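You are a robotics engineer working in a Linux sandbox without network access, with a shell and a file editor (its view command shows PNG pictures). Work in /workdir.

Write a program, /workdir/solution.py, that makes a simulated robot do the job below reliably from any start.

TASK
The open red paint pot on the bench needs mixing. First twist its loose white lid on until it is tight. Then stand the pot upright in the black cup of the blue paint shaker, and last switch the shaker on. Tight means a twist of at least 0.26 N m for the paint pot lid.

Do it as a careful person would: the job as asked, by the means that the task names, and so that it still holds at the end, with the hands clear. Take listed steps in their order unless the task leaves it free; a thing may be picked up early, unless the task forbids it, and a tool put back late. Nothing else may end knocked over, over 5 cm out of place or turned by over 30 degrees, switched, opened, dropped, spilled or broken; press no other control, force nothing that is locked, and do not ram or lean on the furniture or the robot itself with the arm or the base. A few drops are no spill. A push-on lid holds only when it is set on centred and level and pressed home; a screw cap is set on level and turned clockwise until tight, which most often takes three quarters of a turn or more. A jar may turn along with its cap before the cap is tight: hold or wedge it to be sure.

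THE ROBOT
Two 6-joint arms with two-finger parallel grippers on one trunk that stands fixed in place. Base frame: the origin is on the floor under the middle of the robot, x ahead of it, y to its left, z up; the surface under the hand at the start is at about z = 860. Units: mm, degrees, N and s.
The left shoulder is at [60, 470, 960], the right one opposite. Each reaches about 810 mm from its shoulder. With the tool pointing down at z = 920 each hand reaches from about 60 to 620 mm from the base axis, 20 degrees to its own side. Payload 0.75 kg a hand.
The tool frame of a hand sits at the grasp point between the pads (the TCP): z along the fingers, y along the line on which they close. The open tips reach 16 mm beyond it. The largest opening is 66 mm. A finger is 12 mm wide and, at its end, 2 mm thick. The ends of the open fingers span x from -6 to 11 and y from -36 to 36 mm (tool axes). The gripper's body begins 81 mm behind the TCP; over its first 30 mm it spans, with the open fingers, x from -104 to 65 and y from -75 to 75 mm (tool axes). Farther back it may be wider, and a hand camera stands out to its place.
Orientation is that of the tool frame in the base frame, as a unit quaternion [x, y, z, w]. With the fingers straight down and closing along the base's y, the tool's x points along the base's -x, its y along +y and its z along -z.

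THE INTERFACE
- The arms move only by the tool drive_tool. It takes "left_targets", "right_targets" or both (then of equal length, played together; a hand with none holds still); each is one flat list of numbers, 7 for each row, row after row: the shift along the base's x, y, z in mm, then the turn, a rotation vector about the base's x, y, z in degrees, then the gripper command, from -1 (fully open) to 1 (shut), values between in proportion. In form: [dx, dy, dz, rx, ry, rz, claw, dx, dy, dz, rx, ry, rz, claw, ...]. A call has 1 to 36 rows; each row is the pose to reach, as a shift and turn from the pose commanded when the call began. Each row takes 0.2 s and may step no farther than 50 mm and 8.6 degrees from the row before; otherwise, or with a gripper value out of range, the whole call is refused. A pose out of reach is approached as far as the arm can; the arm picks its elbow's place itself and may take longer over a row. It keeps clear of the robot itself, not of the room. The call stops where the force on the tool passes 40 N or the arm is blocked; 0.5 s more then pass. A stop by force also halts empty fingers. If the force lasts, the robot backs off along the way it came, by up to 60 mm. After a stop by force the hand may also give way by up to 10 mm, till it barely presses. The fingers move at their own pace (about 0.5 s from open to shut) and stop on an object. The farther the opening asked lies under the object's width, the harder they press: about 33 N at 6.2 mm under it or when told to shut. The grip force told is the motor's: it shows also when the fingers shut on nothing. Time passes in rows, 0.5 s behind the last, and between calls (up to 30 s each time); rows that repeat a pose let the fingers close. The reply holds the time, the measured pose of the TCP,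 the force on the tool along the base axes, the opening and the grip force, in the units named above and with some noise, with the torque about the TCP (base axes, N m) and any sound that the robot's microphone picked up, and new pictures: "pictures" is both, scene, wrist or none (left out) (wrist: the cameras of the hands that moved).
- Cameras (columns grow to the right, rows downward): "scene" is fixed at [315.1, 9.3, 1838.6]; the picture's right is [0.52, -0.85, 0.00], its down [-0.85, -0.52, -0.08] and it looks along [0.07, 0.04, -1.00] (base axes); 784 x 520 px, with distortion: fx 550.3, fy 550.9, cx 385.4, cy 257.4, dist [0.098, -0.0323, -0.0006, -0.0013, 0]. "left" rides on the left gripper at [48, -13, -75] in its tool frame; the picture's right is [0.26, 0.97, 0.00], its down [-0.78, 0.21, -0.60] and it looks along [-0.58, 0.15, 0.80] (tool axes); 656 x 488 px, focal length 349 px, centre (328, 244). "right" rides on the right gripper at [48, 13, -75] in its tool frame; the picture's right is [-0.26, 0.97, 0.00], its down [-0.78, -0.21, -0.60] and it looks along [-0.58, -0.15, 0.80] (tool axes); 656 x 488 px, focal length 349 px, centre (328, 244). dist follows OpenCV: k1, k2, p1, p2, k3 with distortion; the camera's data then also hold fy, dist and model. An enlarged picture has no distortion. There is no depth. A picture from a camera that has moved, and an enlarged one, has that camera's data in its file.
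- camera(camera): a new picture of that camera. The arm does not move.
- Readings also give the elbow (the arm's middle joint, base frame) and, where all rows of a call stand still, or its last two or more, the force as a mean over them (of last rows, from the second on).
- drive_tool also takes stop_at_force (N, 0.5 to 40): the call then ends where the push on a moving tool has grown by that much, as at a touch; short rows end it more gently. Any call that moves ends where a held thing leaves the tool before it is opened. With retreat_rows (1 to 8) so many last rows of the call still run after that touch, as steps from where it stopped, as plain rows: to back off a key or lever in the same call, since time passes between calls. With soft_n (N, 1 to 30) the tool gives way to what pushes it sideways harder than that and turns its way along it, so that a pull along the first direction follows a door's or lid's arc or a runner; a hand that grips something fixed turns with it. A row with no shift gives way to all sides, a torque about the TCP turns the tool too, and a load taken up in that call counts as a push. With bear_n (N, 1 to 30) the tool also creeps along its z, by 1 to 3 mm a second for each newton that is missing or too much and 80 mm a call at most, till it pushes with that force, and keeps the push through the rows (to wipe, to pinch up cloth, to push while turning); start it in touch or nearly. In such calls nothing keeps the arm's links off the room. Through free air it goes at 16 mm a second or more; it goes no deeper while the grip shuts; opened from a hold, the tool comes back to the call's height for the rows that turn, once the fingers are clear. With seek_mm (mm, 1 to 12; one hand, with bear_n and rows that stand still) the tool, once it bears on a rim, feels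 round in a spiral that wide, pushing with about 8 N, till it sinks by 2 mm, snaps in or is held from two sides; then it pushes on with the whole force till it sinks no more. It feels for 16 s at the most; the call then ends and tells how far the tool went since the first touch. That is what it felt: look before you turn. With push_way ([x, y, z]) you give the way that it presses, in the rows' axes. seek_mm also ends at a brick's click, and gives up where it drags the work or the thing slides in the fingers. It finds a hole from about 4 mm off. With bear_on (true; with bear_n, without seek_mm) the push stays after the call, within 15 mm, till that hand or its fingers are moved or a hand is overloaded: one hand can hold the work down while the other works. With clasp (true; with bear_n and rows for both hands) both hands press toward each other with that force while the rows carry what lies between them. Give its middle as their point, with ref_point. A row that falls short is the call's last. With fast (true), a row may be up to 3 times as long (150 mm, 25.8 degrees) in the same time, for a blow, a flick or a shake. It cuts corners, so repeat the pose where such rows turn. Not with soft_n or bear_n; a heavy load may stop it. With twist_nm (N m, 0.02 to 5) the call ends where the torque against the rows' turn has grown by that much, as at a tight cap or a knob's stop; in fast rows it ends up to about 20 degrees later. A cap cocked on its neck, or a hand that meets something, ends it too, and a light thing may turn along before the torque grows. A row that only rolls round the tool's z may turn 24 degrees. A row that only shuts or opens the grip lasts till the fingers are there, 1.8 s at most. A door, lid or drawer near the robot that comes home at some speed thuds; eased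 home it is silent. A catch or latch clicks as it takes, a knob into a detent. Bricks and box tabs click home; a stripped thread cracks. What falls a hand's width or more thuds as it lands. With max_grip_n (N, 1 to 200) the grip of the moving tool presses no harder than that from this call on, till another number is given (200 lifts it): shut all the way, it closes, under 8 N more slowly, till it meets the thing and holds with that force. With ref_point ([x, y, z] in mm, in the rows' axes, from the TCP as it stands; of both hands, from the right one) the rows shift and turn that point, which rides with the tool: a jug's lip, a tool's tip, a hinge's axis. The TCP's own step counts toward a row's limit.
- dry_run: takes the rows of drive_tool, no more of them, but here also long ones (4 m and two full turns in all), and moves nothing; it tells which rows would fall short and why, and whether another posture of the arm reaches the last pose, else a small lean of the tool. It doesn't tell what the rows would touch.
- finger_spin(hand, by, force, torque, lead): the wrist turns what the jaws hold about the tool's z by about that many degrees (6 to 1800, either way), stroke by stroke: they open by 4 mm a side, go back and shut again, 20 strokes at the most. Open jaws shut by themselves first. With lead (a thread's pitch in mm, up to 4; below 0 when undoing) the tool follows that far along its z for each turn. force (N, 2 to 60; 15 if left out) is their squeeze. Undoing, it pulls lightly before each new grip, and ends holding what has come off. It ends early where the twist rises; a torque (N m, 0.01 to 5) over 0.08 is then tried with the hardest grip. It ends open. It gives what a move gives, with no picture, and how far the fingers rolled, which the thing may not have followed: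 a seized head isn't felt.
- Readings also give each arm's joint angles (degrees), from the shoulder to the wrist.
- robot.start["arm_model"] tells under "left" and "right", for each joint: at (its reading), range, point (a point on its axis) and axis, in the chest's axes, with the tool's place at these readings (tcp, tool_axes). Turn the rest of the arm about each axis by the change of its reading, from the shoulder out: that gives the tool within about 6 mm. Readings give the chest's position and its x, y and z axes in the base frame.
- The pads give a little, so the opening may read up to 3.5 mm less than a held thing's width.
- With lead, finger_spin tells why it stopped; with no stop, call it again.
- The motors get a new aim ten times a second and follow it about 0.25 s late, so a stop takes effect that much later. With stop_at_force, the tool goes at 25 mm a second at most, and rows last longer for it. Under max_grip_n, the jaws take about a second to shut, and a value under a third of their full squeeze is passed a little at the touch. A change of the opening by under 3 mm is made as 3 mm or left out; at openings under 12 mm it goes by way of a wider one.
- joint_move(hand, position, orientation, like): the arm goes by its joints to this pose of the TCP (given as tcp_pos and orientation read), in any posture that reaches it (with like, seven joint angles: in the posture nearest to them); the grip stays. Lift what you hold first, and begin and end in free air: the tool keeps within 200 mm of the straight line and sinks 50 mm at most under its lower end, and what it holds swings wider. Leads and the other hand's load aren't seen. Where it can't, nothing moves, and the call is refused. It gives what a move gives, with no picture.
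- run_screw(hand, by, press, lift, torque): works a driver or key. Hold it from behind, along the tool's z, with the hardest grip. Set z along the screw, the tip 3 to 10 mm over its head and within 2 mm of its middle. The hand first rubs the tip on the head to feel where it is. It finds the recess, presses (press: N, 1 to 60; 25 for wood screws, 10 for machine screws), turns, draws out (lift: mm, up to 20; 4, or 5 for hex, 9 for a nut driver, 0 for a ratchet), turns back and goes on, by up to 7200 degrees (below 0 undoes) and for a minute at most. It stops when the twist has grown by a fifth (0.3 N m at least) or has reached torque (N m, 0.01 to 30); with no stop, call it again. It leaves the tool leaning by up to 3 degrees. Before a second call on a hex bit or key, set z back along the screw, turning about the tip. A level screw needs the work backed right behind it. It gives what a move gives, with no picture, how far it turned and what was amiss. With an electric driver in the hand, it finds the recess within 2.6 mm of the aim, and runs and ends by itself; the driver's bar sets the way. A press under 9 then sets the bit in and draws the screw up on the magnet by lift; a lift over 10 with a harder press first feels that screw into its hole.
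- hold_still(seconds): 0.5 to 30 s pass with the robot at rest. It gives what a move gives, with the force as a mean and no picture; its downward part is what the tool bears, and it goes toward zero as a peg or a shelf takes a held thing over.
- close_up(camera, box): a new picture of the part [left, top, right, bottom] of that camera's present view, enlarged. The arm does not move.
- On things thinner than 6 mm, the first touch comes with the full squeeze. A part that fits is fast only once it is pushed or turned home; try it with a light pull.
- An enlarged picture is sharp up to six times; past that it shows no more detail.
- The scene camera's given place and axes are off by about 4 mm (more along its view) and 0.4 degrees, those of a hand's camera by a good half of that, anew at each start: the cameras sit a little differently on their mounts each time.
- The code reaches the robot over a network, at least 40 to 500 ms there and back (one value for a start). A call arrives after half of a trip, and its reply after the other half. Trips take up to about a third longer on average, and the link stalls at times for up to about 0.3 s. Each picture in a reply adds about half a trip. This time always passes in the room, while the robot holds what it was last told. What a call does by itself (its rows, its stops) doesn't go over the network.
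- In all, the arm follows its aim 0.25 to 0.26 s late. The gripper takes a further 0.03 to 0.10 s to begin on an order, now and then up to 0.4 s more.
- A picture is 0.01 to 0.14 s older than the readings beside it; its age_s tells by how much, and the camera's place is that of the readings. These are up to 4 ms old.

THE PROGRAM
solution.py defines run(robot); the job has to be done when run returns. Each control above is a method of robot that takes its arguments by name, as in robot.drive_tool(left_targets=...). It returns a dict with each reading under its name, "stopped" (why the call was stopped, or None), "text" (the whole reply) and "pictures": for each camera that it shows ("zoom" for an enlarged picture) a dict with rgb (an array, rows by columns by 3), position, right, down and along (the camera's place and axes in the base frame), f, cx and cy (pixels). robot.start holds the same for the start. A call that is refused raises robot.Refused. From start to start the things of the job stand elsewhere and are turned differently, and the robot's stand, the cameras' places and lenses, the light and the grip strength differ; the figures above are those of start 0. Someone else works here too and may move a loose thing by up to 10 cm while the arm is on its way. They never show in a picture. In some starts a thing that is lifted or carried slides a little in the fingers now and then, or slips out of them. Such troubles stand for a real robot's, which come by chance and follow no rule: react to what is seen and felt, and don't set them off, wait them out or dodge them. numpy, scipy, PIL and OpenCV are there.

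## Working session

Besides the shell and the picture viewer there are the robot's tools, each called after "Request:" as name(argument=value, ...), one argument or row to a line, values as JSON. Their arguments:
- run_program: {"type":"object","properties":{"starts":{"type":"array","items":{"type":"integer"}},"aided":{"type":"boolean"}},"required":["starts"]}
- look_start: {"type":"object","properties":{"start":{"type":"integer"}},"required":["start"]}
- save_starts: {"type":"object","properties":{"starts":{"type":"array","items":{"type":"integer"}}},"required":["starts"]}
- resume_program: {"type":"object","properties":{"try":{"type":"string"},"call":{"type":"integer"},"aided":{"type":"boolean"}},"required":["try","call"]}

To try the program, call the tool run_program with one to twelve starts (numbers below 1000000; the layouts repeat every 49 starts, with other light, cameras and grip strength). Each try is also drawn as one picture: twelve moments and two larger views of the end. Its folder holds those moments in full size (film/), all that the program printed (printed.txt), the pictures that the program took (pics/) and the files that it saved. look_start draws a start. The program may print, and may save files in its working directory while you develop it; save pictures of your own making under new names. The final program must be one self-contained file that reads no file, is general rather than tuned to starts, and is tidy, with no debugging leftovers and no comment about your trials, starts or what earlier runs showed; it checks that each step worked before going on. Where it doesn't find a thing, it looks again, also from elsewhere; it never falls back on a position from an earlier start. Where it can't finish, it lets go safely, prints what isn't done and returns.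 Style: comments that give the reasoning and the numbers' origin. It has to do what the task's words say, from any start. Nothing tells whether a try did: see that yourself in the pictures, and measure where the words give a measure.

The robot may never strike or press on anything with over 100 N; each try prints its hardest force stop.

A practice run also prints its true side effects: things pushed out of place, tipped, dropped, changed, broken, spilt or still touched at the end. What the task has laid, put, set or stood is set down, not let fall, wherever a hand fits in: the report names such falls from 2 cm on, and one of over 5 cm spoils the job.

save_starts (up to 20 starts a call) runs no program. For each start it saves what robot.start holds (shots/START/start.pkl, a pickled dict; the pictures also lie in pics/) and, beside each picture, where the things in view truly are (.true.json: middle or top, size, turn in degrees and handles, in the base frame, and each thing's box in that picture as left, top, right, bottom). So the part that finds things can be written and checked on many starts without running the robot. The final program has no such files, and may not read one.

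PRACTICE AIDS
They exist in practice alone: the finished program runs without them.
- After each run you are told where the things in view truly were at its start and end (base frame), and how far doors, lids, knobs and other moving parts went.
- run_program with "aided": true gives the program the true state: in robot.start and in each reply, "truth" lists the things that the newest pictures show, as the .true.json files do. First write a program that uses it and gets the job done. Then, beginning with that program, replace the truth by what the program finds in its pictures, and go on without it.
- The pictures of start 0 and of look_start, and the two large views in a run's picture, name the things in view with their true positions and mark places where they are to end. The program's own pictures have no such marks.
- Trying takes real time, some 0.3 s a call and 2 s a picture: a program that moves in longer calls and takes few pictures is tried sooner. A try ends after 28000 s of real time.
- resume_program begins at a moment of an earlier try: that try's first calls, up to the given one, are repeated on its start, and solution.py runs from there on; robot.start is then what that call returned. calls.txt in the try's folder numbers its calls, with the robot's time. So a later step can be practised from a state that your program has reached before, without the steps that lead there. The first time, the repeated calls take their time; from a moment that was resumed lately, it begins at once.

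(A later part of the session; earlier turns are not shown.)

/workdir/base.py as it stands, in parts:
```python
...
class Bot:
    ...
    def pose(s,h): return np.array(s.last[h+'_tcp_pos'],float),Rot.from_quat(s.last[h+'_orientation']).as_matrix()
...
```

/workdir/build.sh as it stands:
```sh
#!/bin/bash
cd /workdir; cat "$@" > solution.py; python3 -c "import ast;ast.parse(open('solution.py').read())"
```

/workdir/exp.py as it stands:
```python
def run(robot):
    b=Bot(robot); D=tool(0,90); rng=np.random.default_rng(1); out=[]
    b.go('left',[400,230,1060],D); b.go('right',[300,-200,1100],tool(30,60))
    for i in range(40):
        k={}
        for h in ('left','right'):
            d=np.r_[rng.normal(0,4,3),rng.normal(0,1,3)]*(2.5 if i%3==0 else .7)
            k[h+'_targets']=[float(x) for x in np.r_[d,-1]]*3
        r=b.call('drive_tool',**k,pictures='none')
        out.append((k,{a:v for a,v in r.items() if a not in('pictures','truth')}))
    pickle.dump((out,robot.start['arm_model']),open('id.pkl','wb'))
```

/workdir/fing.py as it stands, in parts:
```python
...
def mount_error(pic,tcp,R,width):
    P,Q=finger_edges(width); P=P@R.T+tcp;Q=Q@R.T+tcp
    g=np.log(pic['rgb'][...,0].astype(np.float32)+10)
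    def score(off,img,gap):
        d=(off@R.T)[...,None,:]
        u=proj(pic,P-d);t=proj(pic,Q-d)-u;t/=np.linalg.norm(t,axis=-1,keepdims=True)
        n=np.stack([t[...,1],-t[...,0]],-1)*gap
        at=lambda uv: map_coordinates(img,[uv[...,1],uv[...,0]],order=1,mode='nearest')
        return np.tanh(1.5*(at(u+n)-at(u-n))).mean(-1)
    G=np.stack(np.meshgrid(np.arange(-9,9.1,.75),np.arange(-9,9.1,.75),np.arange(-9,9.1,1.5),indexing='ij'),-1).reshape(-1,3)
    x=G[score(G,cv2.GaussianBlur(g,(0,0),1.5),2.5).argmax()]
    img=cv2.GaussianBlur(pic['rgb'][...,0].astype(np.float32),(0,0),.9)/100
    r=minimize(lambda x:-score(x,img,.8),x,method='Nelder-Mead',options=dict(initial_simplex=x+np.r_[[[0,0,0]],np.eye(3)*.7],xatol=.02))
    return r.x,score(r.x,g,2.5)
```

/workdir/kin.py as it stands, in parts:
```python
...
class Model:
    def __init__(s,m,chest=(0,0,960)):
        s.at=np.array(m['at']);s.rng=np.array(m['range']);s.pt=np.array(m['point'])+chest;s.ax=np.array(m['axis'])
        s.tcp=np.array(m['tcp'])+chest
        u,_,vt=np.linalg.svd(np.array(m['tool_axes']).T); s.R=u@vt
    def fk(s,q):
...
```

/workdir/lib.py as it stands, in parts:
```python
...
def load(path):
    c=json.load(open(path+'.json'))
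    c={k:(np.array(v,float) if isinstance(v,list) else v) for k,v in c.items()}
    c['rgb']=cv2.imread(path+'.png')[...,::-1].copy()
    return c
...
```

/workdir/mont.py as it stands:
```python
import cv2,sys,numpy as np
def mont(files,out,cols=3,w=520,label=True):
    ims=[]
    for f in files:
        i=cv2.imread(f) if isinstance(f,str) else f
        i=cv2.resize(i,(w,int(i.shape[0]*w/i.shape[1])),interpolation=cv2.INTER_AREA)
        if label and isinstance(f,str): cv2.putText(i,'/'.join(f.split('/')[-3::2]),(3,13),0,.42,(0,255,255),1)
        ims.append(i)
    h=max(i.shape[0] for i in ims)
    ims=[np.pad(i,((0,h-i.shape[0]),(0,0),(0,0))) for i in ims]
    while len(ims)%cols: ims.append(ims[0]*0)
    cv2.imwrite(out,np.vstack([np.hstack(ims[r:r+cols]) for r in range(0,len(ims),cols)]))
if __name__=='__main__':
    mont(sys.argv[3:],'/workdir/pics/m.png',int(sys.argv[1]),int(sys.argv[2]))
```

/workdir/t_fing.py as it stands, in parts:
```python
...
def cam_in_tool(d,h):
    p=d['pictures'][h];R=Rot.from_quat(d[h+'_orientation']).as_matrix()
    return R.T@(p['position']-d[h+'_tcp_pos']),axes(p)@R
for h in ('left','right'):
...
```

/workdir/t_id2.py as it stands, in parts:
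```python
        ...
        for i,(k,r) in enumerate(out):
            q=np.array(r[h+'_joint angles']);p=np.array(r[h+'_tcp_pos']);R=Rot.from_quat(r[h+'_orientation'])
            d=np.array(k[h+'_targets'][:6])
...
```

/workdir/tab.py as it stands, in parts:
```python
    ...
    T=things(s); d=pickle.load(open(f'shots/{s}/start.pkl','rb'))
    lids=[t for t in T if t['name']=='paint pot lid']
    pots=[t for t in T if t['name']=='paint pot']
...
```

```bash
cd /workdir; mkdir -p src; cat > src/a_head.py <<'E'
import cv2
import numpy as np
from scipy.ndimage import map_coordinates
from scipy.optimize import minimize
from scipy.spatial.transform import Rotation

BENCH = 860.0                    # height of the bench top (task sheet)
UP = np.array([0.0, 0.0, 1.0])
TIP = 16.0                       # the fingertips reach this far past the TCP (task sheet)
OPEN = 66.0                      # largest opening (task sheet)


class Trouble(Exception):
    """A step can't be done or didn't work."""


def turn(rotvec_deg):
    return Rotation.from_rotvec(np.radians(rotvec_deg)).as_matrix()


def turn_of(matrix):
    return np.degrees(Rotation.from_matrix(matrix).as_rotvec())


def unit(v):
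    return v / np.linalg.norm(v, axis=-1, keepdims=True)


def attitude(heading, pitch=90.0, roll=0.0):
    """Tool axes with the fingers pointing toward `heading`, `pitch` degrees under the horizontal.

    At roll 0 the hand's camera is below (or behind) the fingers, at roll 180 above them.
    """
    return turn([0, 0, heading]) @ turn([0, pitch - 90, 0]) @ np.diag([-1.0, 1, -1]) @ turn([0, 0, roll])


def blur(image, sigma):
    return cv2.GaussianBlur(image, (0, 0), sigma)


def pixels(image, uv):
    return map_coordinates(image, [uv[..., 1], uv[..., 0]], order=1, mode="nearest")


def lattice(*axes):
    return np.stack(np.meshgrid(*axes, indexing="ij"), -1)


def climb(score, start, step):
    """The local maximum of `score` near `start`."""
    simplex = start + np.vstack([np.zeros(len(start)), np.eye(len(start)) * step])
    options = dict(initial_simplex=simplex, xatol=0.02, fatol=1e-4)
    return minimize(lambda x: -score(x), start, method="Nelder-Mead", options=options).x


# --------------------------------------------------------------------------------------------
# Pictures
# --------------------------------------------------------------------------------------------

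class Picture:
    """One picture with the camera's pose; `axes` has the rows right, down and along."""

    def __init__(self, data):
        self.rgb = data["rgb"].astype(np.float32)
        self.position = np.array(data["position"], float)
        u, _, vt = np.linalg.svd(np.array([data["right"], data["down"], data["along"]], float))
        self.axes = u @ vt
        self.focal = np.array([data["f"], data.get("fy", data["f"])], float)
        self.centre = np.array([data["cx"], data["cy"]], float)
        self.dist = data.get("dist")
        self.size = np.array(self.rgb.shape[1::-1])
        # Colour is taken as log ratios, which shadow and exposure leave nearly alone.
        logs = np.log(blur(self.rgb, 0.8) + 4)
        self.warm = logs[..., 0] - logs[..., 2]
        self.red = logs[..., 0] - logs[..., 1]
        self.light = np.log(self.rgb @ np.float32([0.6, 0.4, 0]) + 4)
        # Wood is orange: red over green over blue. What is far greyer than most of it isn't wood.
        orange = (self.warm > 0.3) & (self.red > 0.1) & (self.red < 0.65 * self.warm) & (logs[..., 0] > 3.75)
        self.wood_warmth = float(np.median(self.warm[orange])) if orange.sum() > 500 else 0.9
        self.wood = orange & (self.warm > 0.55 * self.wood_warmth)
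        self.inner_wood = cv2.erode(self.wood.astype(np.uint8), np.ones((5, 5)))

    def moved(self, shift, rotation):
        other = object.__new__(Picture)
        other.__dict__.update(self.__dict__, position=self.position + shift, axes=self.axes @ rotation.T)
        return other

    def _distort(self, xy):
        k1, k2, p1, p2, k3 = self.dist
        x, y = xy[..., 0], xy[..., 1]
        r = np.minimum(x * x + y * y, 2.0)      # the lens polynomial holds only near the picture
        scale = 1 + r * (k1 + r * (k2 + r * k3))
        return np.stack([x * scale + 2 * p1 * x * y + p2 * (r + 2 * x * x),
                         y * scale + 2 * p2 * x * y + p1 * (r + 2 * y * y)], -1)

    def project(self, points):
        d = (np.asarray(points, float) - self.position) @ self.axes.T
        xy = d[..., :2] / np.maximum(d[..., 2:], 1.0)
        return self.centre + self.focal * (xy if self.dist is None else self._distort(xy))

    def on_level(self, uv, z):
        """Where the rays through pixels `uv` meet the height z."""
        seen = xy = (np.asarray(uv, float) - self.centre) / self.focal
        for _ in range(0 if self.dist is None else 8):
            xy = xy + seen - self._distort(xy)
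        ray = np.concatenate([xy, np.ones_like(xy[..., :1])], -1) @ self.axes
        return self.position + ray * (z - self.position[2]) / ray[..., 2:]

    def shows(self, points, margin=0):
        uv = self.project(points)
        return ((uv >= margin) & (uv <= self.size - 1 - margin)).all(-1)

    def drape(self, image, points, smooth=True):
        """The values of `image` at a grid of points in the room; 0 outside the picture."""
        uv = np.clip(self.project(points), -9, 2000).astype(np.float32)
        return cv2.remap(image, uv[..., 0], uv[..., 1], cv2.INTER_LINEAR if smooth else cv2.INTER_NEAREST)

    def edge_steps(self, image, points, ahead, gap):
        """How much `image` rises across an outline, from `gap` pixels on its right to its left."""
        uv = self.project(points)
        along = unit(self.project(ahead) - uv + 1e-9)
        side = np.stack([along[..., 1], -along[..., 0]], -1) * gap
        return pixels(image, uv + side) - pixels(image, uv - side)


# --------------------------------------------------------------------------------------------
# The wood grain as a ruler
# --------------------------------------------------------------------------------------------

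class BenchMap:
    """A plan of the bench's grain, made by the fixed camera.

    The hands truly lie up to 6 degrees and several mm from their readings. Laying a hand's
    picture over this plan gives that camera's true pose, in the frame of the fixed camera.
    """

    # mm per cell: the two blurs (mm) whose difference keeps the grain and drops the shading
    LEVELS = {3: (3, 12), 2: (2, 7), 1: (1, 4)}
    # What is known of a hand camera's pose beforehand: 6 mm and 3.5 degrees (task sheet).
    PRIOR = np.diag(1 / np.array([6.0] * 3 + [0.06] * 3) ** 2)

    def __init__(self, pictures, x_range, y_range):
        points = lattice(np.arange(*x_range), np.arange(*y_range), [BENCH])[:, :, 0]
        total = np.zeros(points.shape[:2], np.float32)
        weights = total.copy()
        for picture in pictures:
            light, seen, footprint = self._sample(picture, points, 1)
            inside = cv2.distanceTransform(seen.astype(np.uint8), cv2.DIST_L2, 3)
            weight = np.minimum(inside, 20) / footprint.astype(np.float32) ** 4     # sharpest wins
            total += light * weight
            weights += weight
        known = cv2.erode((weights > 0).astype(np.uint8), np.ones((3, 3))) > 0
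        self.levels = {}
        for cell, (fine, wide) in self.LEVELS.items():
            grain = self._grain(total / (weights + 1e-9), weights > 0, fine, wide)
            self.levels[cell] = points[::cell, ::cell], grain[::cell, ::cell], known[::cell, ::cell]

    @staticmethod
    def _sample(picture, points, cell):
        d = points - picture.position
        reach = np.linalg.norm(d, axis=-1)
        facing = np.clip(d @ picture.axes[2] / reach, 0.05, 1)
        footprint = reach ** 2 / np.abs(d[..., 2]) / picture.focal[0] * facing ** 1.5   # mm per pixel
        seen = picture.drape(picture.inner_wood, points, smooth=False) > 0
        shrink = cell / np.median(footprint[seen]) if seen.any() else 1
        light = blur(picture.light, 0.45 * shrink) if shrink > 1.3 else picture.light
        return picture.drape(light, points), seen, footprint

    @staticmethod
    def _grain(light, seen, fine, wide):
        mask = seen.astype(np.float32)

        def mean(image, sigma):
            return blur(image * mask, sigma) / (blur(mask, sigma) + 1e-4)
        band = mean(light, fine) - mean(light, wide)
        return mask * band / np.sqrt(mean(band * band, 1.2 * wide) + 0.008 ** 2)

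    def _view(self, picture, cell, window=np.s_[:, :]):
        light, seen, footprint = self._sample(picture, self.levels[cell][0][window], cell)
        seen &= footprint < max(1.1 * cell, 1.6)
        fine, wide = self.LEVELS[cell]
        return self._grain(light, seen, fine / cell, wide / cell), seen

    def _guesses(self, picture, cells=15):
        """Rough poses, best first, from sliding the view over the plan at several yaws."""
        points, grain, known = self.levels[3]
        found = []
        for yaw in (-6, -3, 0, 3, 6):
            turned = picture.moved(0, turn([0, 0, yaw]))
            view, seen = self._view(turned, 3)
            if seen.sum() < 200:
                continue
            match, overlap = (cv2.matchTemplate(np.pad(np.float32(a), cells), np.float32(b), cv2.TM_CCORR)
                              for a, b in ((grain * known, view), (known, seen)))
            match /= np.sqrt(np.maximum(overlap, 0) + 100)
            slide = 3.0 * (np.array(np.unravel_index(match.argmax(), match.shape)) - cells)
            ray = points[seen].mean(0) - picture.position
            tilt = np.cross(unit(ray), unit(ray + np.append(slide, 0)))
            found.append((match.max(), turned.moved(0, turn(np.degrees(tilt)))))
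        return [guess for _, guess in sorted(found, key=lambda f: -f[0])]

    def _refine(self, picture, prior, cell):
        """Gauss-Newton on the camera's six freedoms: picture, agreement and its spread in mm."""
        rows, columns = np.nonzero(self._view(picture, 3)[1] & self.levels[3][2])
        if len(rows) < 150:
            return picture, 0.0, np.inf
        window = tuple(slice(max(0, 3 * k.min() - 15) // cell, (3 * k.max() + 15) // cell) for k in (rows, columns))
        points, grain, known = (layer[window] for layer in self.levels[cell])
        for _ in range(8):
            view, seen = self._view(picture, cell, window)
            use = known & (cv2.erode(seen.astype(np.uint8), np.ones((3, 3))) > 0)
            if use.sum() < 100:
                return picture, 0.0, np.inf
            # Patches that don't correlate (shadows of the arms, things that stand up) count little.
            both, plan, own = (blur(a * use, 5 / cell + 1)[use] for a in (grain * view, grain ** 2, view ** 2))
            agreement = both / np.sqrt(plan * own + 1e-6)
            miss = (view - grain)[use]
            weight = np.clip(agreement + 0.1, 0.05, 1) ** 3 / (1 + miss ** 2) * cell ** 2 / 30
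            gx, gy = (g[use] for g in np.gradient((grain + view) / 2, cell))
            ray = points[use] - picture.position
            push = np.stack([gx, gy, -(gx * ray[:, 0] + gy * ray[:, 1]) / ray[:, 2]], 1)
            jacobian = np.hstack([push, np.cross(ray, push)])
            normal = (jacobian.T * weight) @ jacobian + self.PRIOR
            off = np.append(picture.position - prior.position, np.radians(turn_of(picture.axes.T @ prior.axes)))
            step = 1.3 * np.linalg.solve(normal, jacobian.T @ (weight * miss) - self.PRIOR @ off)
            picture = picture.moved(step[:3], turn(np.degrees(step[3:])))
            if np.abs(step[:3]).max() < 0.08 * cell and np.abs(step[3:]).max() < 5e-4 * cell:
                break
        return picture, float(agreement.mean()), float(np.sqrt(np.diag(np.linalg.inv(normal))[:3].max()))

    def locate(self, picture, rough):
        """The picture with its true pose, or None if it shows too little grain that fits."""
        starts = self._guesses(picture)[:3] if rough else [picture]
        if not starts:
            return None
        best = max((self._refine(start, picture, 3) for start in starts), key=lambda r: r[1])
        for cell in (2, 1):
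            best = self._refine(best[0], picture, cell)
        self.info = best[1:]
        # A right fit agrees by 0.5 or more and a chance fit by about 0.25.
        return best[0] if best[1] > 0.42 and best[2] < 2.5 else None
E
cat > src/b_hand.py <<'E'


# --------------------------------------------------------------------------------------------
# The hands
# --------------------------------------------------------------------------------------------

class Arm:
    """Kinematics from robot.start["arm_model"]; the third of its seven joints is fixed."""

    def __init__(self, model, chest, chest_axes):
        frame = np.array(chest_axes, float).T
        self.zero = np.array(model["at"], float)
        self.limits = np.array(model["range"], float)
        self.points = chest + np.array(model["point"]) @ frame.T
        self.axes = np.array(model["axis"]) @ frame.T
        self.tcp = chest + frame @ model["tcp"]
        self.tool = frame @ Rotation.from_matrix(np.array(model["tool_axes"]).T).as_matrix()
        self.shoulder = self.points[1]

    def forward(self, joints):
        """TCP, tool axes, and the tool's motion (mm and degrees) per degree of each joint."""
        rotation, shift, points, axes = np.eye(3), np.zeros(3), [], []
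        for point, axis, angle in zip(self.points, self.axes, joints - self.zero):
            points.append(rotation @ point + shift)
            axes.append(rotation @ axis)
            rotation = rotation @ turn(axis * angle)
            shift = points[-1] - rotation @ point
        tcp = rotation @ self.tcp + shift
        jacobian = np.hstack([np.radians(np.cross(axes, tcp - points)), axes]).T
        return tcp, rotation @ self.tool, jacobian

    def inverse(self, position, axes, joints):
        """The joints, near the given ones, that come closest to a pose, and the miss in mm."""
        scale = np.array([1, 1, 1, 3.5, 3.5, 3.5])      # mm per degree at 200 mm, the hand's length
        for _ in range(60):
            tcp, tool, jacobian = self.forward(joints)
            miss = scale * np.append(position - tcp, turn_of(axes @ tool.T))
            if np.linalg.norm(miss) < 0.05:
                break
            jacobian = jacobian * scale[:, None]
            step = np.linalg.solve(jacobian.T @ jacobian + 0.02 * np.eye(7), jacobian.T @ miss)
            joints = np.clip(joints + step / max(1, np.abs(step).max() / 12), *self.limits.T)
        return joints, np.linalg.norm(miss)

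    def heading(self, position):
        d = position[:2] - self.shoulder[:2]
        return np.degrees(np.arctan2(d[1], d[0]))


def finger_outline(width):
    """Points on the outline of both fingertips in the tool frame, each with one a bit farther on.

    A tip's end spans x from -1 to 9.5 mm; the two edges that run back from it were triangulated.
    """
    points, ahead = [], []
    for side in (-1, 1):
        near, far = np.array([[9.5, side * width / 2, TIP], [-1.0, side * width / 2, TIP]])
        corners = [near + [2.1, side * 9.6, -15], near, far, far + [-5.3, side * 1.3, -15]][::-side]
        for a, b in zip(corners, corners[1:]):
            share = np.linspace(0.15, 0.85, 8)[:, None]
            points.append(a + (b - a) * share)
            ahead.append(a + (b - a) * (share + 0.05))
    return np.vstack(points), np.vstack(ahead)


class Hand:
    """One arm, commanded by the true pose of its tool as far as that is known."""

    # Degrees by which each joint trails its command through friction; set a little low, so that
    # making up for it never overshoots.
    SLACK = np.array([0.10, 0.70, 0.0, 0.33, 0.08, 0.10, 0.15])

    def __init__(self, cell, side):
        start = cell.robot.start
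        self.cell, self.side = cell, side
        self.arm = Arm(start["arm_model"][side], np.array(start["chest position"]), start["chest axes"])
        self.opening = OPEN                  # the opening that is asked for
        self.shift = np.zeros(3)             # true minus read position
        self.tilt = np.eye(3)                # turn from the read to the true axes
        self.located = False
        self.lag = np.zeros(7)               # where each joint lies within its slack, -1 to 1
        self.mount = None                    # the camera's true place in the tool frame

    def reading(self, name):
        return np.array(self.cell.last[f"{self.side}_{name}"], float)

    @property
    def read_pose(self):
        return self.reading("tcp_pos"), Rotation.from_quat(self.reading("orientation")).as_matrix()

    @property
    def position(self):
        return self.read_pose[0] + self.shift

    @property
    def axes(self):
        return self.tilt @ self.read_pose[1]

    @property
    def joints(self):
        return self.reading("joint angles")

    @property
    def width(self):
        return float(self.reading("width"))

    def solve(self, position, axes, joints=None):
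        return self.arm.inverse(position - self.shift, self.tilt.T @ axes, self.joints if joints is None else joints)

    # ---- seeing

    def find_mount(self, picture):
        """Finds where the camera sits on its mount, from the dark fingertips in its picture."""
        tcp, axes = self.read_pose
        points, ahead = (p @ axes.T + tcp for p in finger_outline(self.width))

        def score(offset, image, gap):
            offset = (offset @ axes.T)[..., None, :]
            return np.tanh(1.5 * picture.edge_steps(image, points - offset, ahead - offset, gap)).mean(-1)
        logs = np.log(picture.rgb[..., 0] + 10)
        fine = np.arange(-9, 9.1, 0.75)      # the mount is off by some 2 mm, more along its view
        offsets = lattice(fine, fine, fine[::2]).reshape(-1, 3)
        offset = offsets[score(offsets, blur(logs, 1.5), 2.5).argmax()]
        sharp = blur(picture.rgb[..., 0], 0.9) / 100
        offset = climb(lambda x: score(x, sharp, 0.8), offset, 0.7)
        self.mount = axes.T @ (picture.position - tcp) + offset
        return score(offset, logs, 2.5)

    def look(self):
        """A picture with the camera's true pose. Where it shows the bench, the hand learns from it."""
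        picture = Picture(self.cell.call("camera", camera=self.side)["pictures"][self.side])
        picture = picture.moved(self.position + self.axes @ self.mount - picture.position, self.tilt)
        fitted = self.cell.map.locate(picture, rough=False) if self.located else None
        fitted = fitted or self.cell.map.locate(picture, rough=True)
        self.fresh = fitted is not None
        if fitted is None:
            return picture
        self.located = True
        self.tilt = fitted.axes.T @ picture.axes @ self.tilt
        self.shift = fitted.position - self.axes @ self.mount - self.read_pose[0]
        return fitted

    # ---- moving

    def drive(self, steps, **options):
        """Plays rows of shifts and turns with the present opening, and keeps track of the slack."""
        before, (_, _, jacobian) = self.joints, self.arm.forward(self.joints)
        claw = 1 - 2 * self.opening / OPEN
        rows = [float(value) for step in steps for value in (*step, claw)]
        reply = self.cell.call("drive_tool", pictures="none", **{f"{self.side}_targets": rows}, **options)
        return reply

    def move(self, position, axes=None, speed=35.0, rest=2, **options):
        """One straight move, `speed` mm a row, with the joints' slack taken up in advance."""
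        axes = self.axes if axes is None else axes
        way = np.append(position - self.position, turn_of(axes @ self.axes.T))
        count = int(np.clip(np.ceil(max(np.linalg.norm(way[:3]) / speed, np.linalg.norm(way[3:]) / 7)), 1, 36 - rest))
        before = self.joints
        # The slack that counts is that of each joint's last way of turning.
        nearly = 1 - 1 / count
        joints = before
        for share in np.linspace(0, nearly, 1 + count // 3 + (count > 1))[1:]:
            joints = self.solve(self.position + share * way[:3], turn(share * way[3:]) @ self.axes, joints)[0]
        end = self.solve(position, axes, joints)[0]
        if count == 1:
            joints = self.arm.inverse(*self.read_pose, before)[0]
        last = end - joints
        lag = np.where(np.abs(last) > 0.04, np.sign(last), self.lag)
        extra = self.arm.forward(end)[2] @ (self.SLACK * (lag - self.lag))
        shares = np.append(np.arange(1, count + 1) / count, np.ones(rest))
        steps = [np.append(share * way[:3] + min(1, 3 * share) * extra[:3],
                           turn_of(turn(min(1, 3 * share) * extra[3:]) @ turn(share * way[3:]))) for share in shares]
        self.lag = lag
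        return self.drive(steps, **options)

    def miss(self, position, axes):
        return np.append(position - self.position, turn_of(axes @ self.axes.T))

    def settle(self, position, axes=None, across=0.8, height=1.2, tries=6, **options):
        """Moves, and corrects till the readings are within `across` and `height` mm of the aim."""
        axes = self.axes if axes is None else axes
        for _ in range(tries):
            miss = self.miss(position, axes)
            DEBUG and print('    settle', self.side, miss)
            if np.hypot(*miss[:2]) < across and abs(miss[2]) < height and np.linalg.norm(miss[3:]) < 1:
                return True
            self.move(position, axes, **options)
        return False

    def grip(self, opening, **options):
        self.opening = opening
        return self.drive([np.zeros(6)] * 2, **options)
E
cat > src/x_cell.py <<'E'

import pickle
DEBUG=True
np.set_printoptions(precision=1,suppress=True,linewidth=170)
class Cell:
    def __init__(self, robot):
        self.robot=robot; self.last=robot.start; self.n=0
        self.left=Hand(self,'left'); self.right=Hand(self,'right')
    def call(self,name,**k):
        r=getattr(self.robot,name)(**k); self.n+=1
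        if 'left_tcp_pos' in r: self.last=r
        self.reply=r
        if r.get('stopped'): print('  stopped:',r['stopped'])
        extra=[l for l in r['text'].split('\n') if not l.startswith(('left_','right_','chest','clock','left joints','right joints')) and 'times; it has' not in l and l.strip()]
        if extra and name!='dry_run': print('  [%d %s]'%(self.n,name),extra)
        return r
    def zoom(self,X,half,cam='scene'):
        u,v=self.scene.project(X); h=half*self.scene.focal[0]/np.linalg.norm(self.scene.position-X)
        box=np.clip([u-h,v-h*.8,u+h,v+h*.8],0,np.tile(self.scene.size,2))
        return Picture(self.call('close_up',camera=cam,box=[int(a) for a in box])['pictures']['zoom'])
    def setup(self):
        s=self.robot.start; self.scene=Picture(s['pictures']['scene'])
        for h in (self.left,self.right): print('mount',h.find_mount(Picture(s['pictures'][h.side])),h.mount)
        self.left.move(np.array([250,470,1160.]),attitude(0)); self.right.move(np.array([250,-470,1160.]),attitude(0))
        self.pics=[self.zoom(np.array([x,y,860.]),210) for x in (370,600) for y in (-100,120,340)]
        self.map=BenchMap(self.pics,(260,800),(-260,520))
E
cat > src/x_round.py <<'E'

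def circle(centre,radius,count=48,lead=0.):
    a=np.linspace(0,2*np.pi,count,endpoint=False)+lead
    return np.asarray(centre)[...,None,:]+radius*np.stack([np.cos(a),np.sin(a),0*a],-1)
def fit_ring(pic,guess,z,r,reach=12):
    img=np.clip(pic.red,0,1.2)
    def score(xy,img,gap):
        c=np.concatenate([xy,np.full(xy.shape[:-1]+(1,),z)],-1)
        return np.tanh(2*pic.edge_steps(img,circle(c,r),circle(c,r,lead=.05),gap)).mean(-1)
    g=np.arange(-reach,reach+.1,.7); G=lattice(g,g).reshape(-1,2)+guess[:2]
    x=G[score(G,img,2).argmax()]; x=climb(lambda x:score(x,img/2,1),x,.5)
    return np.append(x,z),score(x,img,2)
def cyl_outline(pic,c,r,z0,z1,lead=0.):
    top=circle(np.concatenate([c,np.full(c.shape[:-1]+(1,),z1)],-1),r,lead=lead)
    out=top[...,:2]-c[...,None,:]
    near=(out*(pic.position[:2]-top[...,:2])).sum(-1)>0
    return top,near
def fit_lid(pic,guess,z0,z1,r=15,reach=12):
    img=-np.clip(pic.warm/pic.wood_warmth,0,1.1)
    def score(xy,img,gap):
        a,near=cyl_outline(pic,xy,r,z0,z1); b,_=cyl_outline(pic,xy,r,z0,z1,.05)
        a[...,2]-=near*(z1-z0); b[...,2]-=near*(z1-z0)
        return np.tanh(3*pic.edge_steps(img,a,b,gap)).mean(-1)
    g=np.arange(-reach,reach+.1,.7); G=lattice(g,g).reshape(-1,2)+guess[:2]
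    x=G[score(G,img,2).argmax()]; x=climb(lambda x:score(x,img/2,1),x,.5)
    return np.append(x,z1),score(x,img,2)
def truth_of(robot):
    T=robot.start['truth']
    lids=[t for t in T if t['name']=='paint pot lid']; pots=[t for t in T if t['name']=='paint pot']
    pot=[p for p in pots if not any(np.hypot(*np.subtract(l['centre'],p['centre'])[:2])<3 for l in lids)][0]
    lid=min(lids,key=lambda t:t['centre'][2])
    return np.array(pot['centre']),np.array(lid['centre'])
def tell(c,tag=''):
    r=c.call('camera',camera='scene')
    print(tag,[(t['name'][6:],t['centre'],t['yaw'],t['tilt']) for t in r['truth'] if t['name'] in('paint pot','paint pot lid') and np.hypot(*(np.array(t['centre'])-c.left.position)[:2])<45])
E
cat > src/x_exp.py <<'E'
def run(robot):
    c=Cell(robot); c.setup(); L=c.left
    pot,lid=truth_of(robot); D=attitude(-35)
    L.move(np.r_[lid[:2],990],D); p=L.look(); print(L.fresh,c.map.info,L.shift,turn_of(L.tilt))
    lid,sc=fit_lid(p,lid,860,873); print('lid',lid,sc)
    L.opening=46
    for z in (930,900):
        L.settle(np.r_[lid[:2],z]-D[:,0]*1.5,D); p=L.look(); print(L.fresh,c.map.info,L.shift,turn_of(L.tilt))
        lid,sc=fit_lid(p,lid,860,873); print('lid',lid,sc)
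    L.settle(np.r_[lid[:2],878.5]-D[:,0]*1.5,D); p=L.look(); print(L.fresh,c.map.info,L.shift,turn_of(L.tilt),L.position,fit_lid(p,lid,860,873))
    L.grip(0); print('width',L.width,L.reading('finger_force'),L.position); tell(c,'gripped'); p=L.look()
    L.move(L.position+[0,0,80]); p=L.look(); print(L.fresh,c.map.info,L.shift,turn_of(L.tilt),L.position); tell(c,'lifted')
    L.move(np.r_[pot[:2],970],D); p=L.look(); print(L.fresh,c.map.info,L.shift,turn_of(L.tilt),L.position)
    pot,sc=fit_ring(p,pot,904,10.2); print('pot',pot,sc)
    for z in (950,932):
        L.settle(np.r_[pot[:2],z]-D[:,0]*1.5,D); p=L.look(); print(L.fresh,c.map.info,L.shift,turn_of(L.tilt),L.position,fit_ring(p,pot,904,10.2))
    tell(c,'over pot')
    print('calls',c.n)
    pickle.dump((c.pics,c.map,[(h.shift,h.tilt,h.mount,h.lag,h.opening) for h in (c.left,c.right)],robot.start['arm_model'],pot,c.scene),open('state.pkl','wb'))
E
./build.sh src/a_head.py src/b_hand.py src/x_cell.py src/x_round.py src/x_exp.py
```

```text
(no output)
```

Request:
run_program(
  starts=[0],
  aided=true,
)

```text
start 0: the program crashed; ended at 38 s after 39 calls; force stops 0; side effects: paint/cap is still touched; paint/cap does not stay where it was left; picture: runs/009_start0/film.png
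truly, at the start (base frame, mm): paint pot middle [321.0, 74.0, 882.0], turned -69.0 degrees; paint shaker cup seat top [608.0, 30.0, 930.0], turned -90.0 degrees; paint shaker mode switch middle [530.0, 2.0, 887.0], turned to -0.0 degrees (shut 0.0, open 40.0); paint pot lid middle [332.0, -10.0, 903.0], turned -60.0 degrees; unpainted cat figure middle [350.0, -120.0, 892.0], turned -80.0 degrees; paint pot middle [332.0, -10.0, 882.0], turned -60.0 degrees; unpainted owl figure middle [380.0, 300.0, 894.0], turned -90.0 degrees; paint pot lid middle [397.0, 80.0, 903.0], turned -85.0 degrees; paint pot middle [397.0, 80.0, 882.0], turned -85.0 degrees; paint pot lid middle [450.0, 200.0, 866.0], turned 180.0 degrees; ultrasonic cleaner start key middle [546.0, 195.0, 902.0], slid to -0.0 (shut 0.0, open 3.0); plinth middle [370.0, 450.0, 871.0], turned -90.0 degrees; paint shaker cup middle [608.0, 30.0, 933.0], slid to -0.0 (shut 0.0, open 4.0); paint shaker middle [600.0, 30.0, 890.0], turned -90.0 degrees; cleaner tank middle [665.0, 250.0, 955.0], turned -180.0 degrees; ultrasonic cleaner middle [650.0, 250.0, 895.0], turned -90.0 degrees
truly, at the end (base frame, mm): paint pot middle [321.0, 74.0, 882.0], turned -69.0 degrees; paint shaker cup seat top [608.0, 30.0, 930.0], turned -90.0 degrees; paint shaker mode switch middle [530.0, 2.0, 887.0], turned to -0.0 degrees (shut 0.0, open 40.0); paint pot lid middle [321.0, 75.0, 919.0], turned 180.0 degrees; paint pot lid middle [397.0, 80.0, 903.0], turned -85.0 degrees; paint pot lid middle [332.0, -10.0, 903.0], turned -60.0 degrees; paint pot middle [397.0, 80.0, 882.0], turned -85.0 degrees; paint pot middle [332.0, -10.0, 882.0], turned -60.0 degrees; unpainted cat figure middle [350.0, -120.0, 892.0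], turned -80.0 degrees; unpainted owl figure middle [380.0, 300.0, 894.0], turned -90.0 degrees; ultrasonic cleaner start key middle [546.0, 195.0, 902.0], slid to -0.0 (shut 0.0, open 3.0); paint shaker middle [600.0, 30.0, 890.0], turned -90.0 degrees; paint shaker cup middle [608.0, 30.0, 933.0], slid to -0.0 (shut 0.0, open 4.0); sponge middle [350.0, -580.0, 876.0]; spray booth fan switch middle [435.0, -495.0, 896.0], turned to -0.0 degrees (shut 0.0, open 40.0); figure bench second top drawer middle [484.0, -117.0, 692.0], slid to 0.0 (shut 0.0, open 400.0)
truly, parts that move: paint shaker mode switch turns from 0 (shut) to 40 (open) degrees: -0 at the start, -0 to -0 on the way, -0 at the end; ultrasonic cleaner start key slides from 0 (shut) to 3 (open) mm: -0 at the start, -0 to -0 on the way, -0 at the end; paint shaker cup slides from 0 (shut) to 4 (open) mm: -0 at the start, -0 to -0 on the way, -0 at the end; bench drill quill slides from 0 (shut) to 56 (open) mm: 0 at the start, 0 to 0 on the way, 0 at the end; bench drill chuck turns from 0 (shut) to 360 (open) degrees: -0 at the start, -0 to -0 on the way, -0 at the end; spray booth fan switch turns from 0 (shut) to 40 (open) degrees: -0 at the start, -0 to -0 on the way, -0 at the end; bench drill bit slides from 0 (shut) to 14 (open) mm: -0 at the start, -0 to -0 on the way, -0 at the end; figure bench second top drawer slides from 0 (shut) to 400 (open) mm: 0 at the start, 0 to 0 on the way, 0 at the end
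taken']
True (0.5592249631881714, 1.090770066040733) [ 0.4 -5.2 -1.7] [ 1.5 -2.3 -1.7]
lid [449.3 198.5 873. ] 0.95613164
    settle left [ -0.7   0.2 -20.9  -0.2   0.1   0.2]
    settle left [ 0.9 -0.3 -0.4 -0.1  0.1  0.2]
    settle left [ 0.7 -0.5  0.3  0.1 -0.2 -0.2]
    settle left [-0.3 -0.1  0.1  0.3 -0.   0. ]
  [24 camera] ['taken']
True (0.5757216811180115, 1.2093076513750085) [ 0.5 -5.3 -1.4] [ 1.3 -2.2 -1.8] [451.  197.6 878.7] (array([449.4, 198.6, 873. ]), np.float32(0.9180921))
width 28.6 33.0 [451.8 196.9 878.8]
  [26 camera] ['taken']
gripped [('pot lid', [451.0, 200.0, 867.0], 180.0, 0)]
  [27 camera] ['taken']
  [29 camera] ['taken']
True (0.6230401396751404, 1.2496249106625559) [ 0.5 -5.  -2.1] [ 1.7 -2.5 -1.2] [453.8 195.7 949.5]
  [30 camera] ['taken']
lifted [('pot lid', [453.0, 198.0, 939.0], -180.0, 1)]
  [32 camera] ['taken']
True (0.7679414749145508, 0.7172391705063306) [ 1.  -6.5 -1.2] [ 0.7 -2.5 -1.2] [321.9  76.1 963.4]
pot [321.3  72.6 904. ] 0.4556656
    settle left [  0.7  -4.3 -13.4  -0.7   0.1  -0.3]
    settle left [ 0.4 -0.5 -9.5  0.4  0.7  0. ]
    settle left [ 0.3  0.7 -7.1  0.8  0.6  0. ]
    settle left [ 0.4  0.1 -1.1  0.4 -0.2  0. ]
  [36 camera] ['taken']
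True (0.7599263787269592, 0.7250445914979683) [ 0.7 -6.6 -1.4] [ 0.7 -2.5 -1.2] [321.9  71.6 950.9] (array([321.3,  72.6, 904. ]), np.float32(0.35616672))
    settle left [  0.7   0.2 -18.9   0.5  -0.2   0.1]
    settle left [ 0.3 -0.6  0.8 -0.2 -0.   0.1]
  [38 camera] ['taken']
True (0.7568637132644653, 0.751219840371031) [ 0.7 -6.7 -1.2] [ 0.7 -2.5 -1.4] [322.3  72.3 931.4] (array([315.9,  77.9, 904. ]), np.float32(0.16657807))
  [39 camera] ['taken']
over pot [('pot', [321.0, 74.0, 882.0], -69.0, 0), ('pot lid', [321.0, 75.0, 919.0], 180.0, 0)]
calls 39
Traceback (most recent call last):
  File "solution.py", line 513, in run
    pickle.dump((c.pics,c.map,[(h.shift,h.tilt,h.mount,h.lag,h.opening) for h in (c.left,c.right)],robot.start['arm_model'],pot,c.scene),open('state.pkl','wb'))
    ~~~~~~~~~~~^^^^^^^^^^^^^^^^^^^^^^^^^^^^^^^^^^^^^^^^^^^^^^^^^^^^^^^^^^^^^^^^^^^^^^^^^^^^^^^^^^^^^^^^^^^^^^^^^^^^^^^^^^^^^^^^^^^^^^^^^^^^^^^^^^^^^^^^^^^^^^^^^
_pickle.PicklingError: Can't pickle <class '<run_path>.Picture'>: import of module '<run_path>' failed
```

```bash
cd /workdir; R=$(ls -d runs/* | tail -1); cat $R/printed.txt | sed 's/  */ /g'; python3 mont.py 4 420 $(ls $R/pics/*_left.png | tail -8)
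```

```text
mount 0.93761295 [ 47.2 -7.7 -75.7]
mount 0.9189696 [ 50.9 14.2 -76.4]
 [10 camera] ['taken']
True (0.6871770024299622, 0.8403534690202611) [ 1. -5. -1.3] [ 1.5 -2.4 -1.2]
lid [449.6 198.4 873. ] 0.9747553
 settle left [ 8.2 0.4 -47.2 -1.9 1.3 1.2]
 settle left [-0.7 1. -0.8 -0.1 0.4 0.2]
 settle left [-0.3 -0.1 1.7 -0.1 -0.1 0.1]
 settle left [ 0.8 -0.9 1.8 -0.2 -0.6 -0.2]
 settle left [-0.5 0.6 1.4 -0.1 0.1 -0.2]
 settle left [-0.5 0.6 1.4 -0.1 0.1 -0.2]
 [17 camera] ['taken']
True (0.5726221799850464, 1.0429228051920933) [ 0.4 -4.9 -2. ] [ 1.6 -2.5 -1.5]
lid [449.5 198.4 873. ] 0.9667737
 settle left [ 1. 0.2 -28. -0.1 -0.3 0.7]
 settle left [-0.4 0. -5.9 0.7 0.6 0. ]
 settle left [-0.6 -0.1 0.9 -0.3 0.2 -0. ]
 [20 camera] ['taken']
True (0.5592249631881714, 1.090770066040733) [ 0.4 -5.2 -1.7] [ 1.5 -2.3 -1.7]
lid [449.3 198.5 873. ] 0.95613164
 settle left [ -0.7 0.2 -20.9 -0.2 0.1 0.2]
 settle left [ 0.9 -0.3 -0.4 -0.1 0.1 0.2]
 settle left [ 0.7 -0.5 0.3 0.1 -0.2 -0.2]
 settle left [-0.3 -0.1 0.1 0.3 -0. 0. ]
 [24 camera] ['taken']
True (0.5757216811180115, 1.2093076513750085) [ 0.5 -5.3 -1.4] [ 1.3 -2.2 -1.8] [451. 197.6 878.7] (array([449.4, 198.6, 873. ]), np.float32(0.9180921))
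width 28.6 33.0 [451.8 196.9 878.8]
 [26 camera] ['taken']
gripped [('pot lid', [451.0, 200.0, 867.0], 180.0, 0)]
 [27 camera] ['taken']
 [29 camera] ['taken']
True (0.6230401396751404, 1.2496249106625559) [ 0.5 -5. -2.1] [ 1.7 -2.5 -1.2] [453.8 195.7 949.5]
 [30 camera] ['taken']
lifted [('pot lid', [453.0, 198.0, 939.0], -180.0, 1)]
 [32 camera] ['taken']
True (0.7679414749145508, 0.7172391705063306) [ 1. -6.5 -1.2] [ 0.7 -2.5 -1.2] [321.9 76.1 963.4]
pot [321.3 72.6 904. ] 0.4556656
 settle left [ 0.7 -4.3 -13.4 -0.7 0.1 -0.3]
 settle left [ 0.4 -0.5 -9.5 0.4 0.7 0. ]
 settle left [ 0.3 0.7 -7.1 0.8 0.6 0. ]
 settle left [ 0.4 0.1 -1.1 0.4 -0.2 0. ]
 [36 camera] ['taken']
True (0.7599263787269592, 0.7250445914979683) [ 0.7 -6.6 -1.4] [ 0.7 -2.5 -1.2] [321.9 71.6 950.9] (array([321.3, 72.6, 904. ]), np.float32(0.35616672))
 settle left [ 0.7 0.2 -18.9 0.5 -0.2 0.1]
 settle left [ 0.3 -0.6 0.8 -0.2 -0. 0.1]
 [38 camera] ['taken']
True (0.7568637132644653, 0.751219840371031) [ 0.7 -6.7 -1.2] [ 0.7 -2.5 -1.4] [322.3 72.3 931.4] (array([315.9, 77.9, 904. ]), np.float32(0.16657807))
 [39 camera] ['taken']
over pot [('pot', [321.0, 74.0, 882.0], -69.0, 0), ('pot lid', [321.0, 75.0, 919.0], 180.0, 0)]
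calls 39
Traceback (most recent call last):
 File "solution.py", line 513, in run
 pickle.dump((c.pics,c.map,[(h.shift,h.tilt,h.mount,h.lag,h.opening) for h in (c.left,c.right)],robot.start['arm_model'],pot,c.scene),open('state.pkl','wb'))
 ~~~~~~~~~~~^^^^^^^^^^^^^^^^^^^^^^^^^^^^^^^^^^^^^^^^^^^^^^^^^^^^^^^^^^^^^^^^^^^^^^^^^^^^^^^^^^^^^^^^^^^^^^^^^^^^^^^^^^^^^^^^^^^^^^^^^^^^^^^^^^^^^^^^^^^^^^^^^
_pickle.PicklingError: Can't pickle <class '<run_path>.Picture'>: import of module '<run_path>' failed
```

View /workdir/pics/m.png

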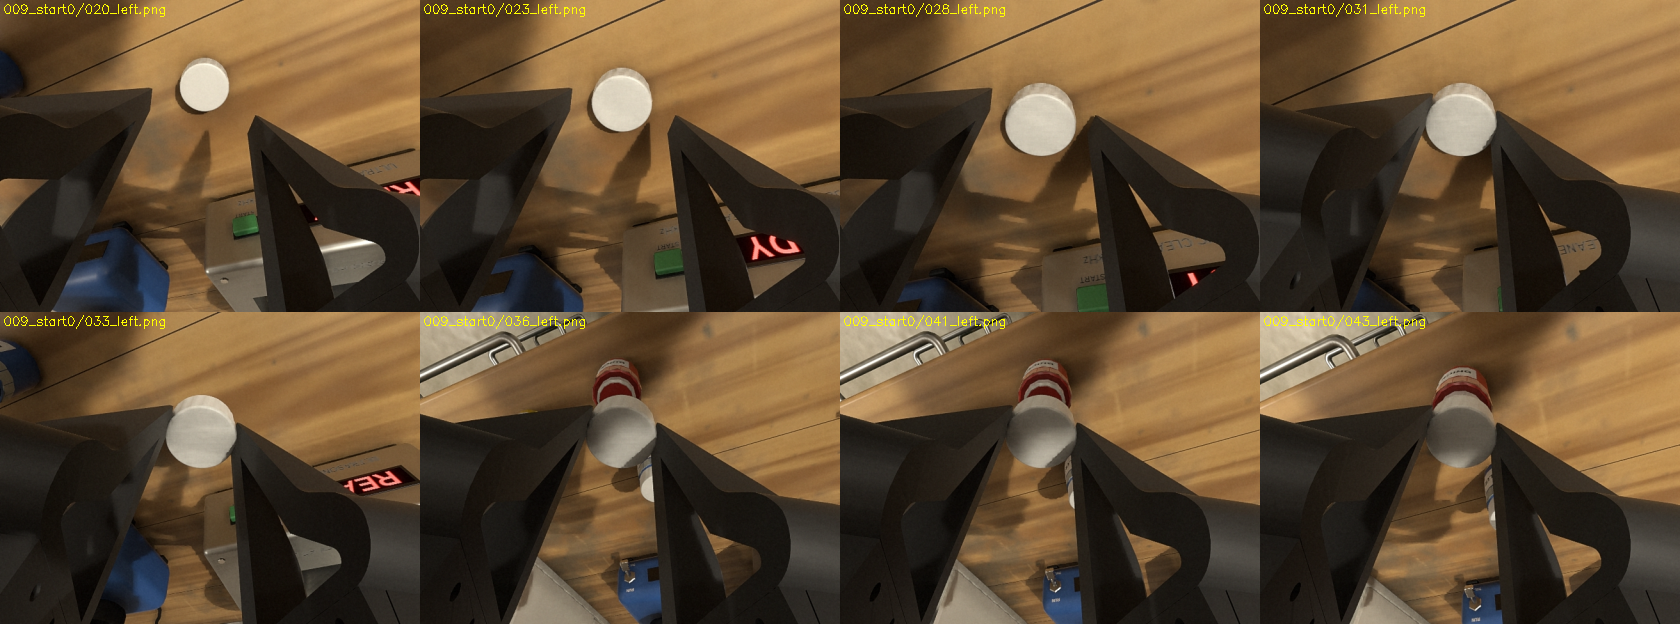

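```bash
cd /workdir; cat >> src/x_cell.py <<'E'
def dump(c,name='state.pkl',**k):
    pickle.dump(dict(map=c.map.__dict__,scene=c.scene.__dict__,model=c.robot.start.get('arm_model'),hands=[{a:v for a,v in h.__dict__.items() if a not in('cell','arm')} for h in (c.left,c.right)],**k),open(name,'wb'))
    print('dumped',name,'at call',c.n)
def resume(robot,path):
    s=pickle.load(open('/workdir/runs/'+path,'rb'))
    robot.start.setdefault('arm_model',s['model'])
    if 'left_tcp_pos' not in robot.start: robot.start.update(robot.hold_still(seconds=.5))
    c=Cell(robot); c.map=object.__new__(BenchMap); c.map.__dict__=s['map']; c.scene=object.__new__(Picture); c.scene.__dict__=s['scene']
    for h,d in zip((c.left,c.right),s['hands']): h.__dict__.update(d)
    return c,s
E
sed -i "s/'times; it has' not in l/'times; it has' not in l and l!='taken'/; s/^DEBUG=True/DEBUG=False/" src/x_cell.py
python3 - <<'E'
s=open('/workdir/src/x_exp.py').read()
s=s[:s.index("    print('calls'")]+'''    dump(c,pot=pot)
    def st(t): print(t,'pos',L.position,'J7',L.joints[6],'F',L.reading('contact_force'),'T',L.reading('wrist_torque').round(2).tolist(),'w',L.width); tell(c,'     ')
    L.move(L.position-[0,0,25],speed=3,stop_at_force=6); st('touch')
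    for i in range(6):
        L.drive([[0,0,0,0,0,-a] for a in (8,16,24,24)],bear_n=6); st('turn')
    L.look()
    for i in range(3):
        c.call('finger_spin',hand='left',by=120,force=15,torque=.3,lead=3); st('spin')
    L.look()
'''
open('/workdir/src/x_exp.py','w').write(s)
E
./build.sh src/a_head.py src/b_hand.py src/x_cell.py src/x_round.py src/x_exp.py
```

```text
(no output)
```

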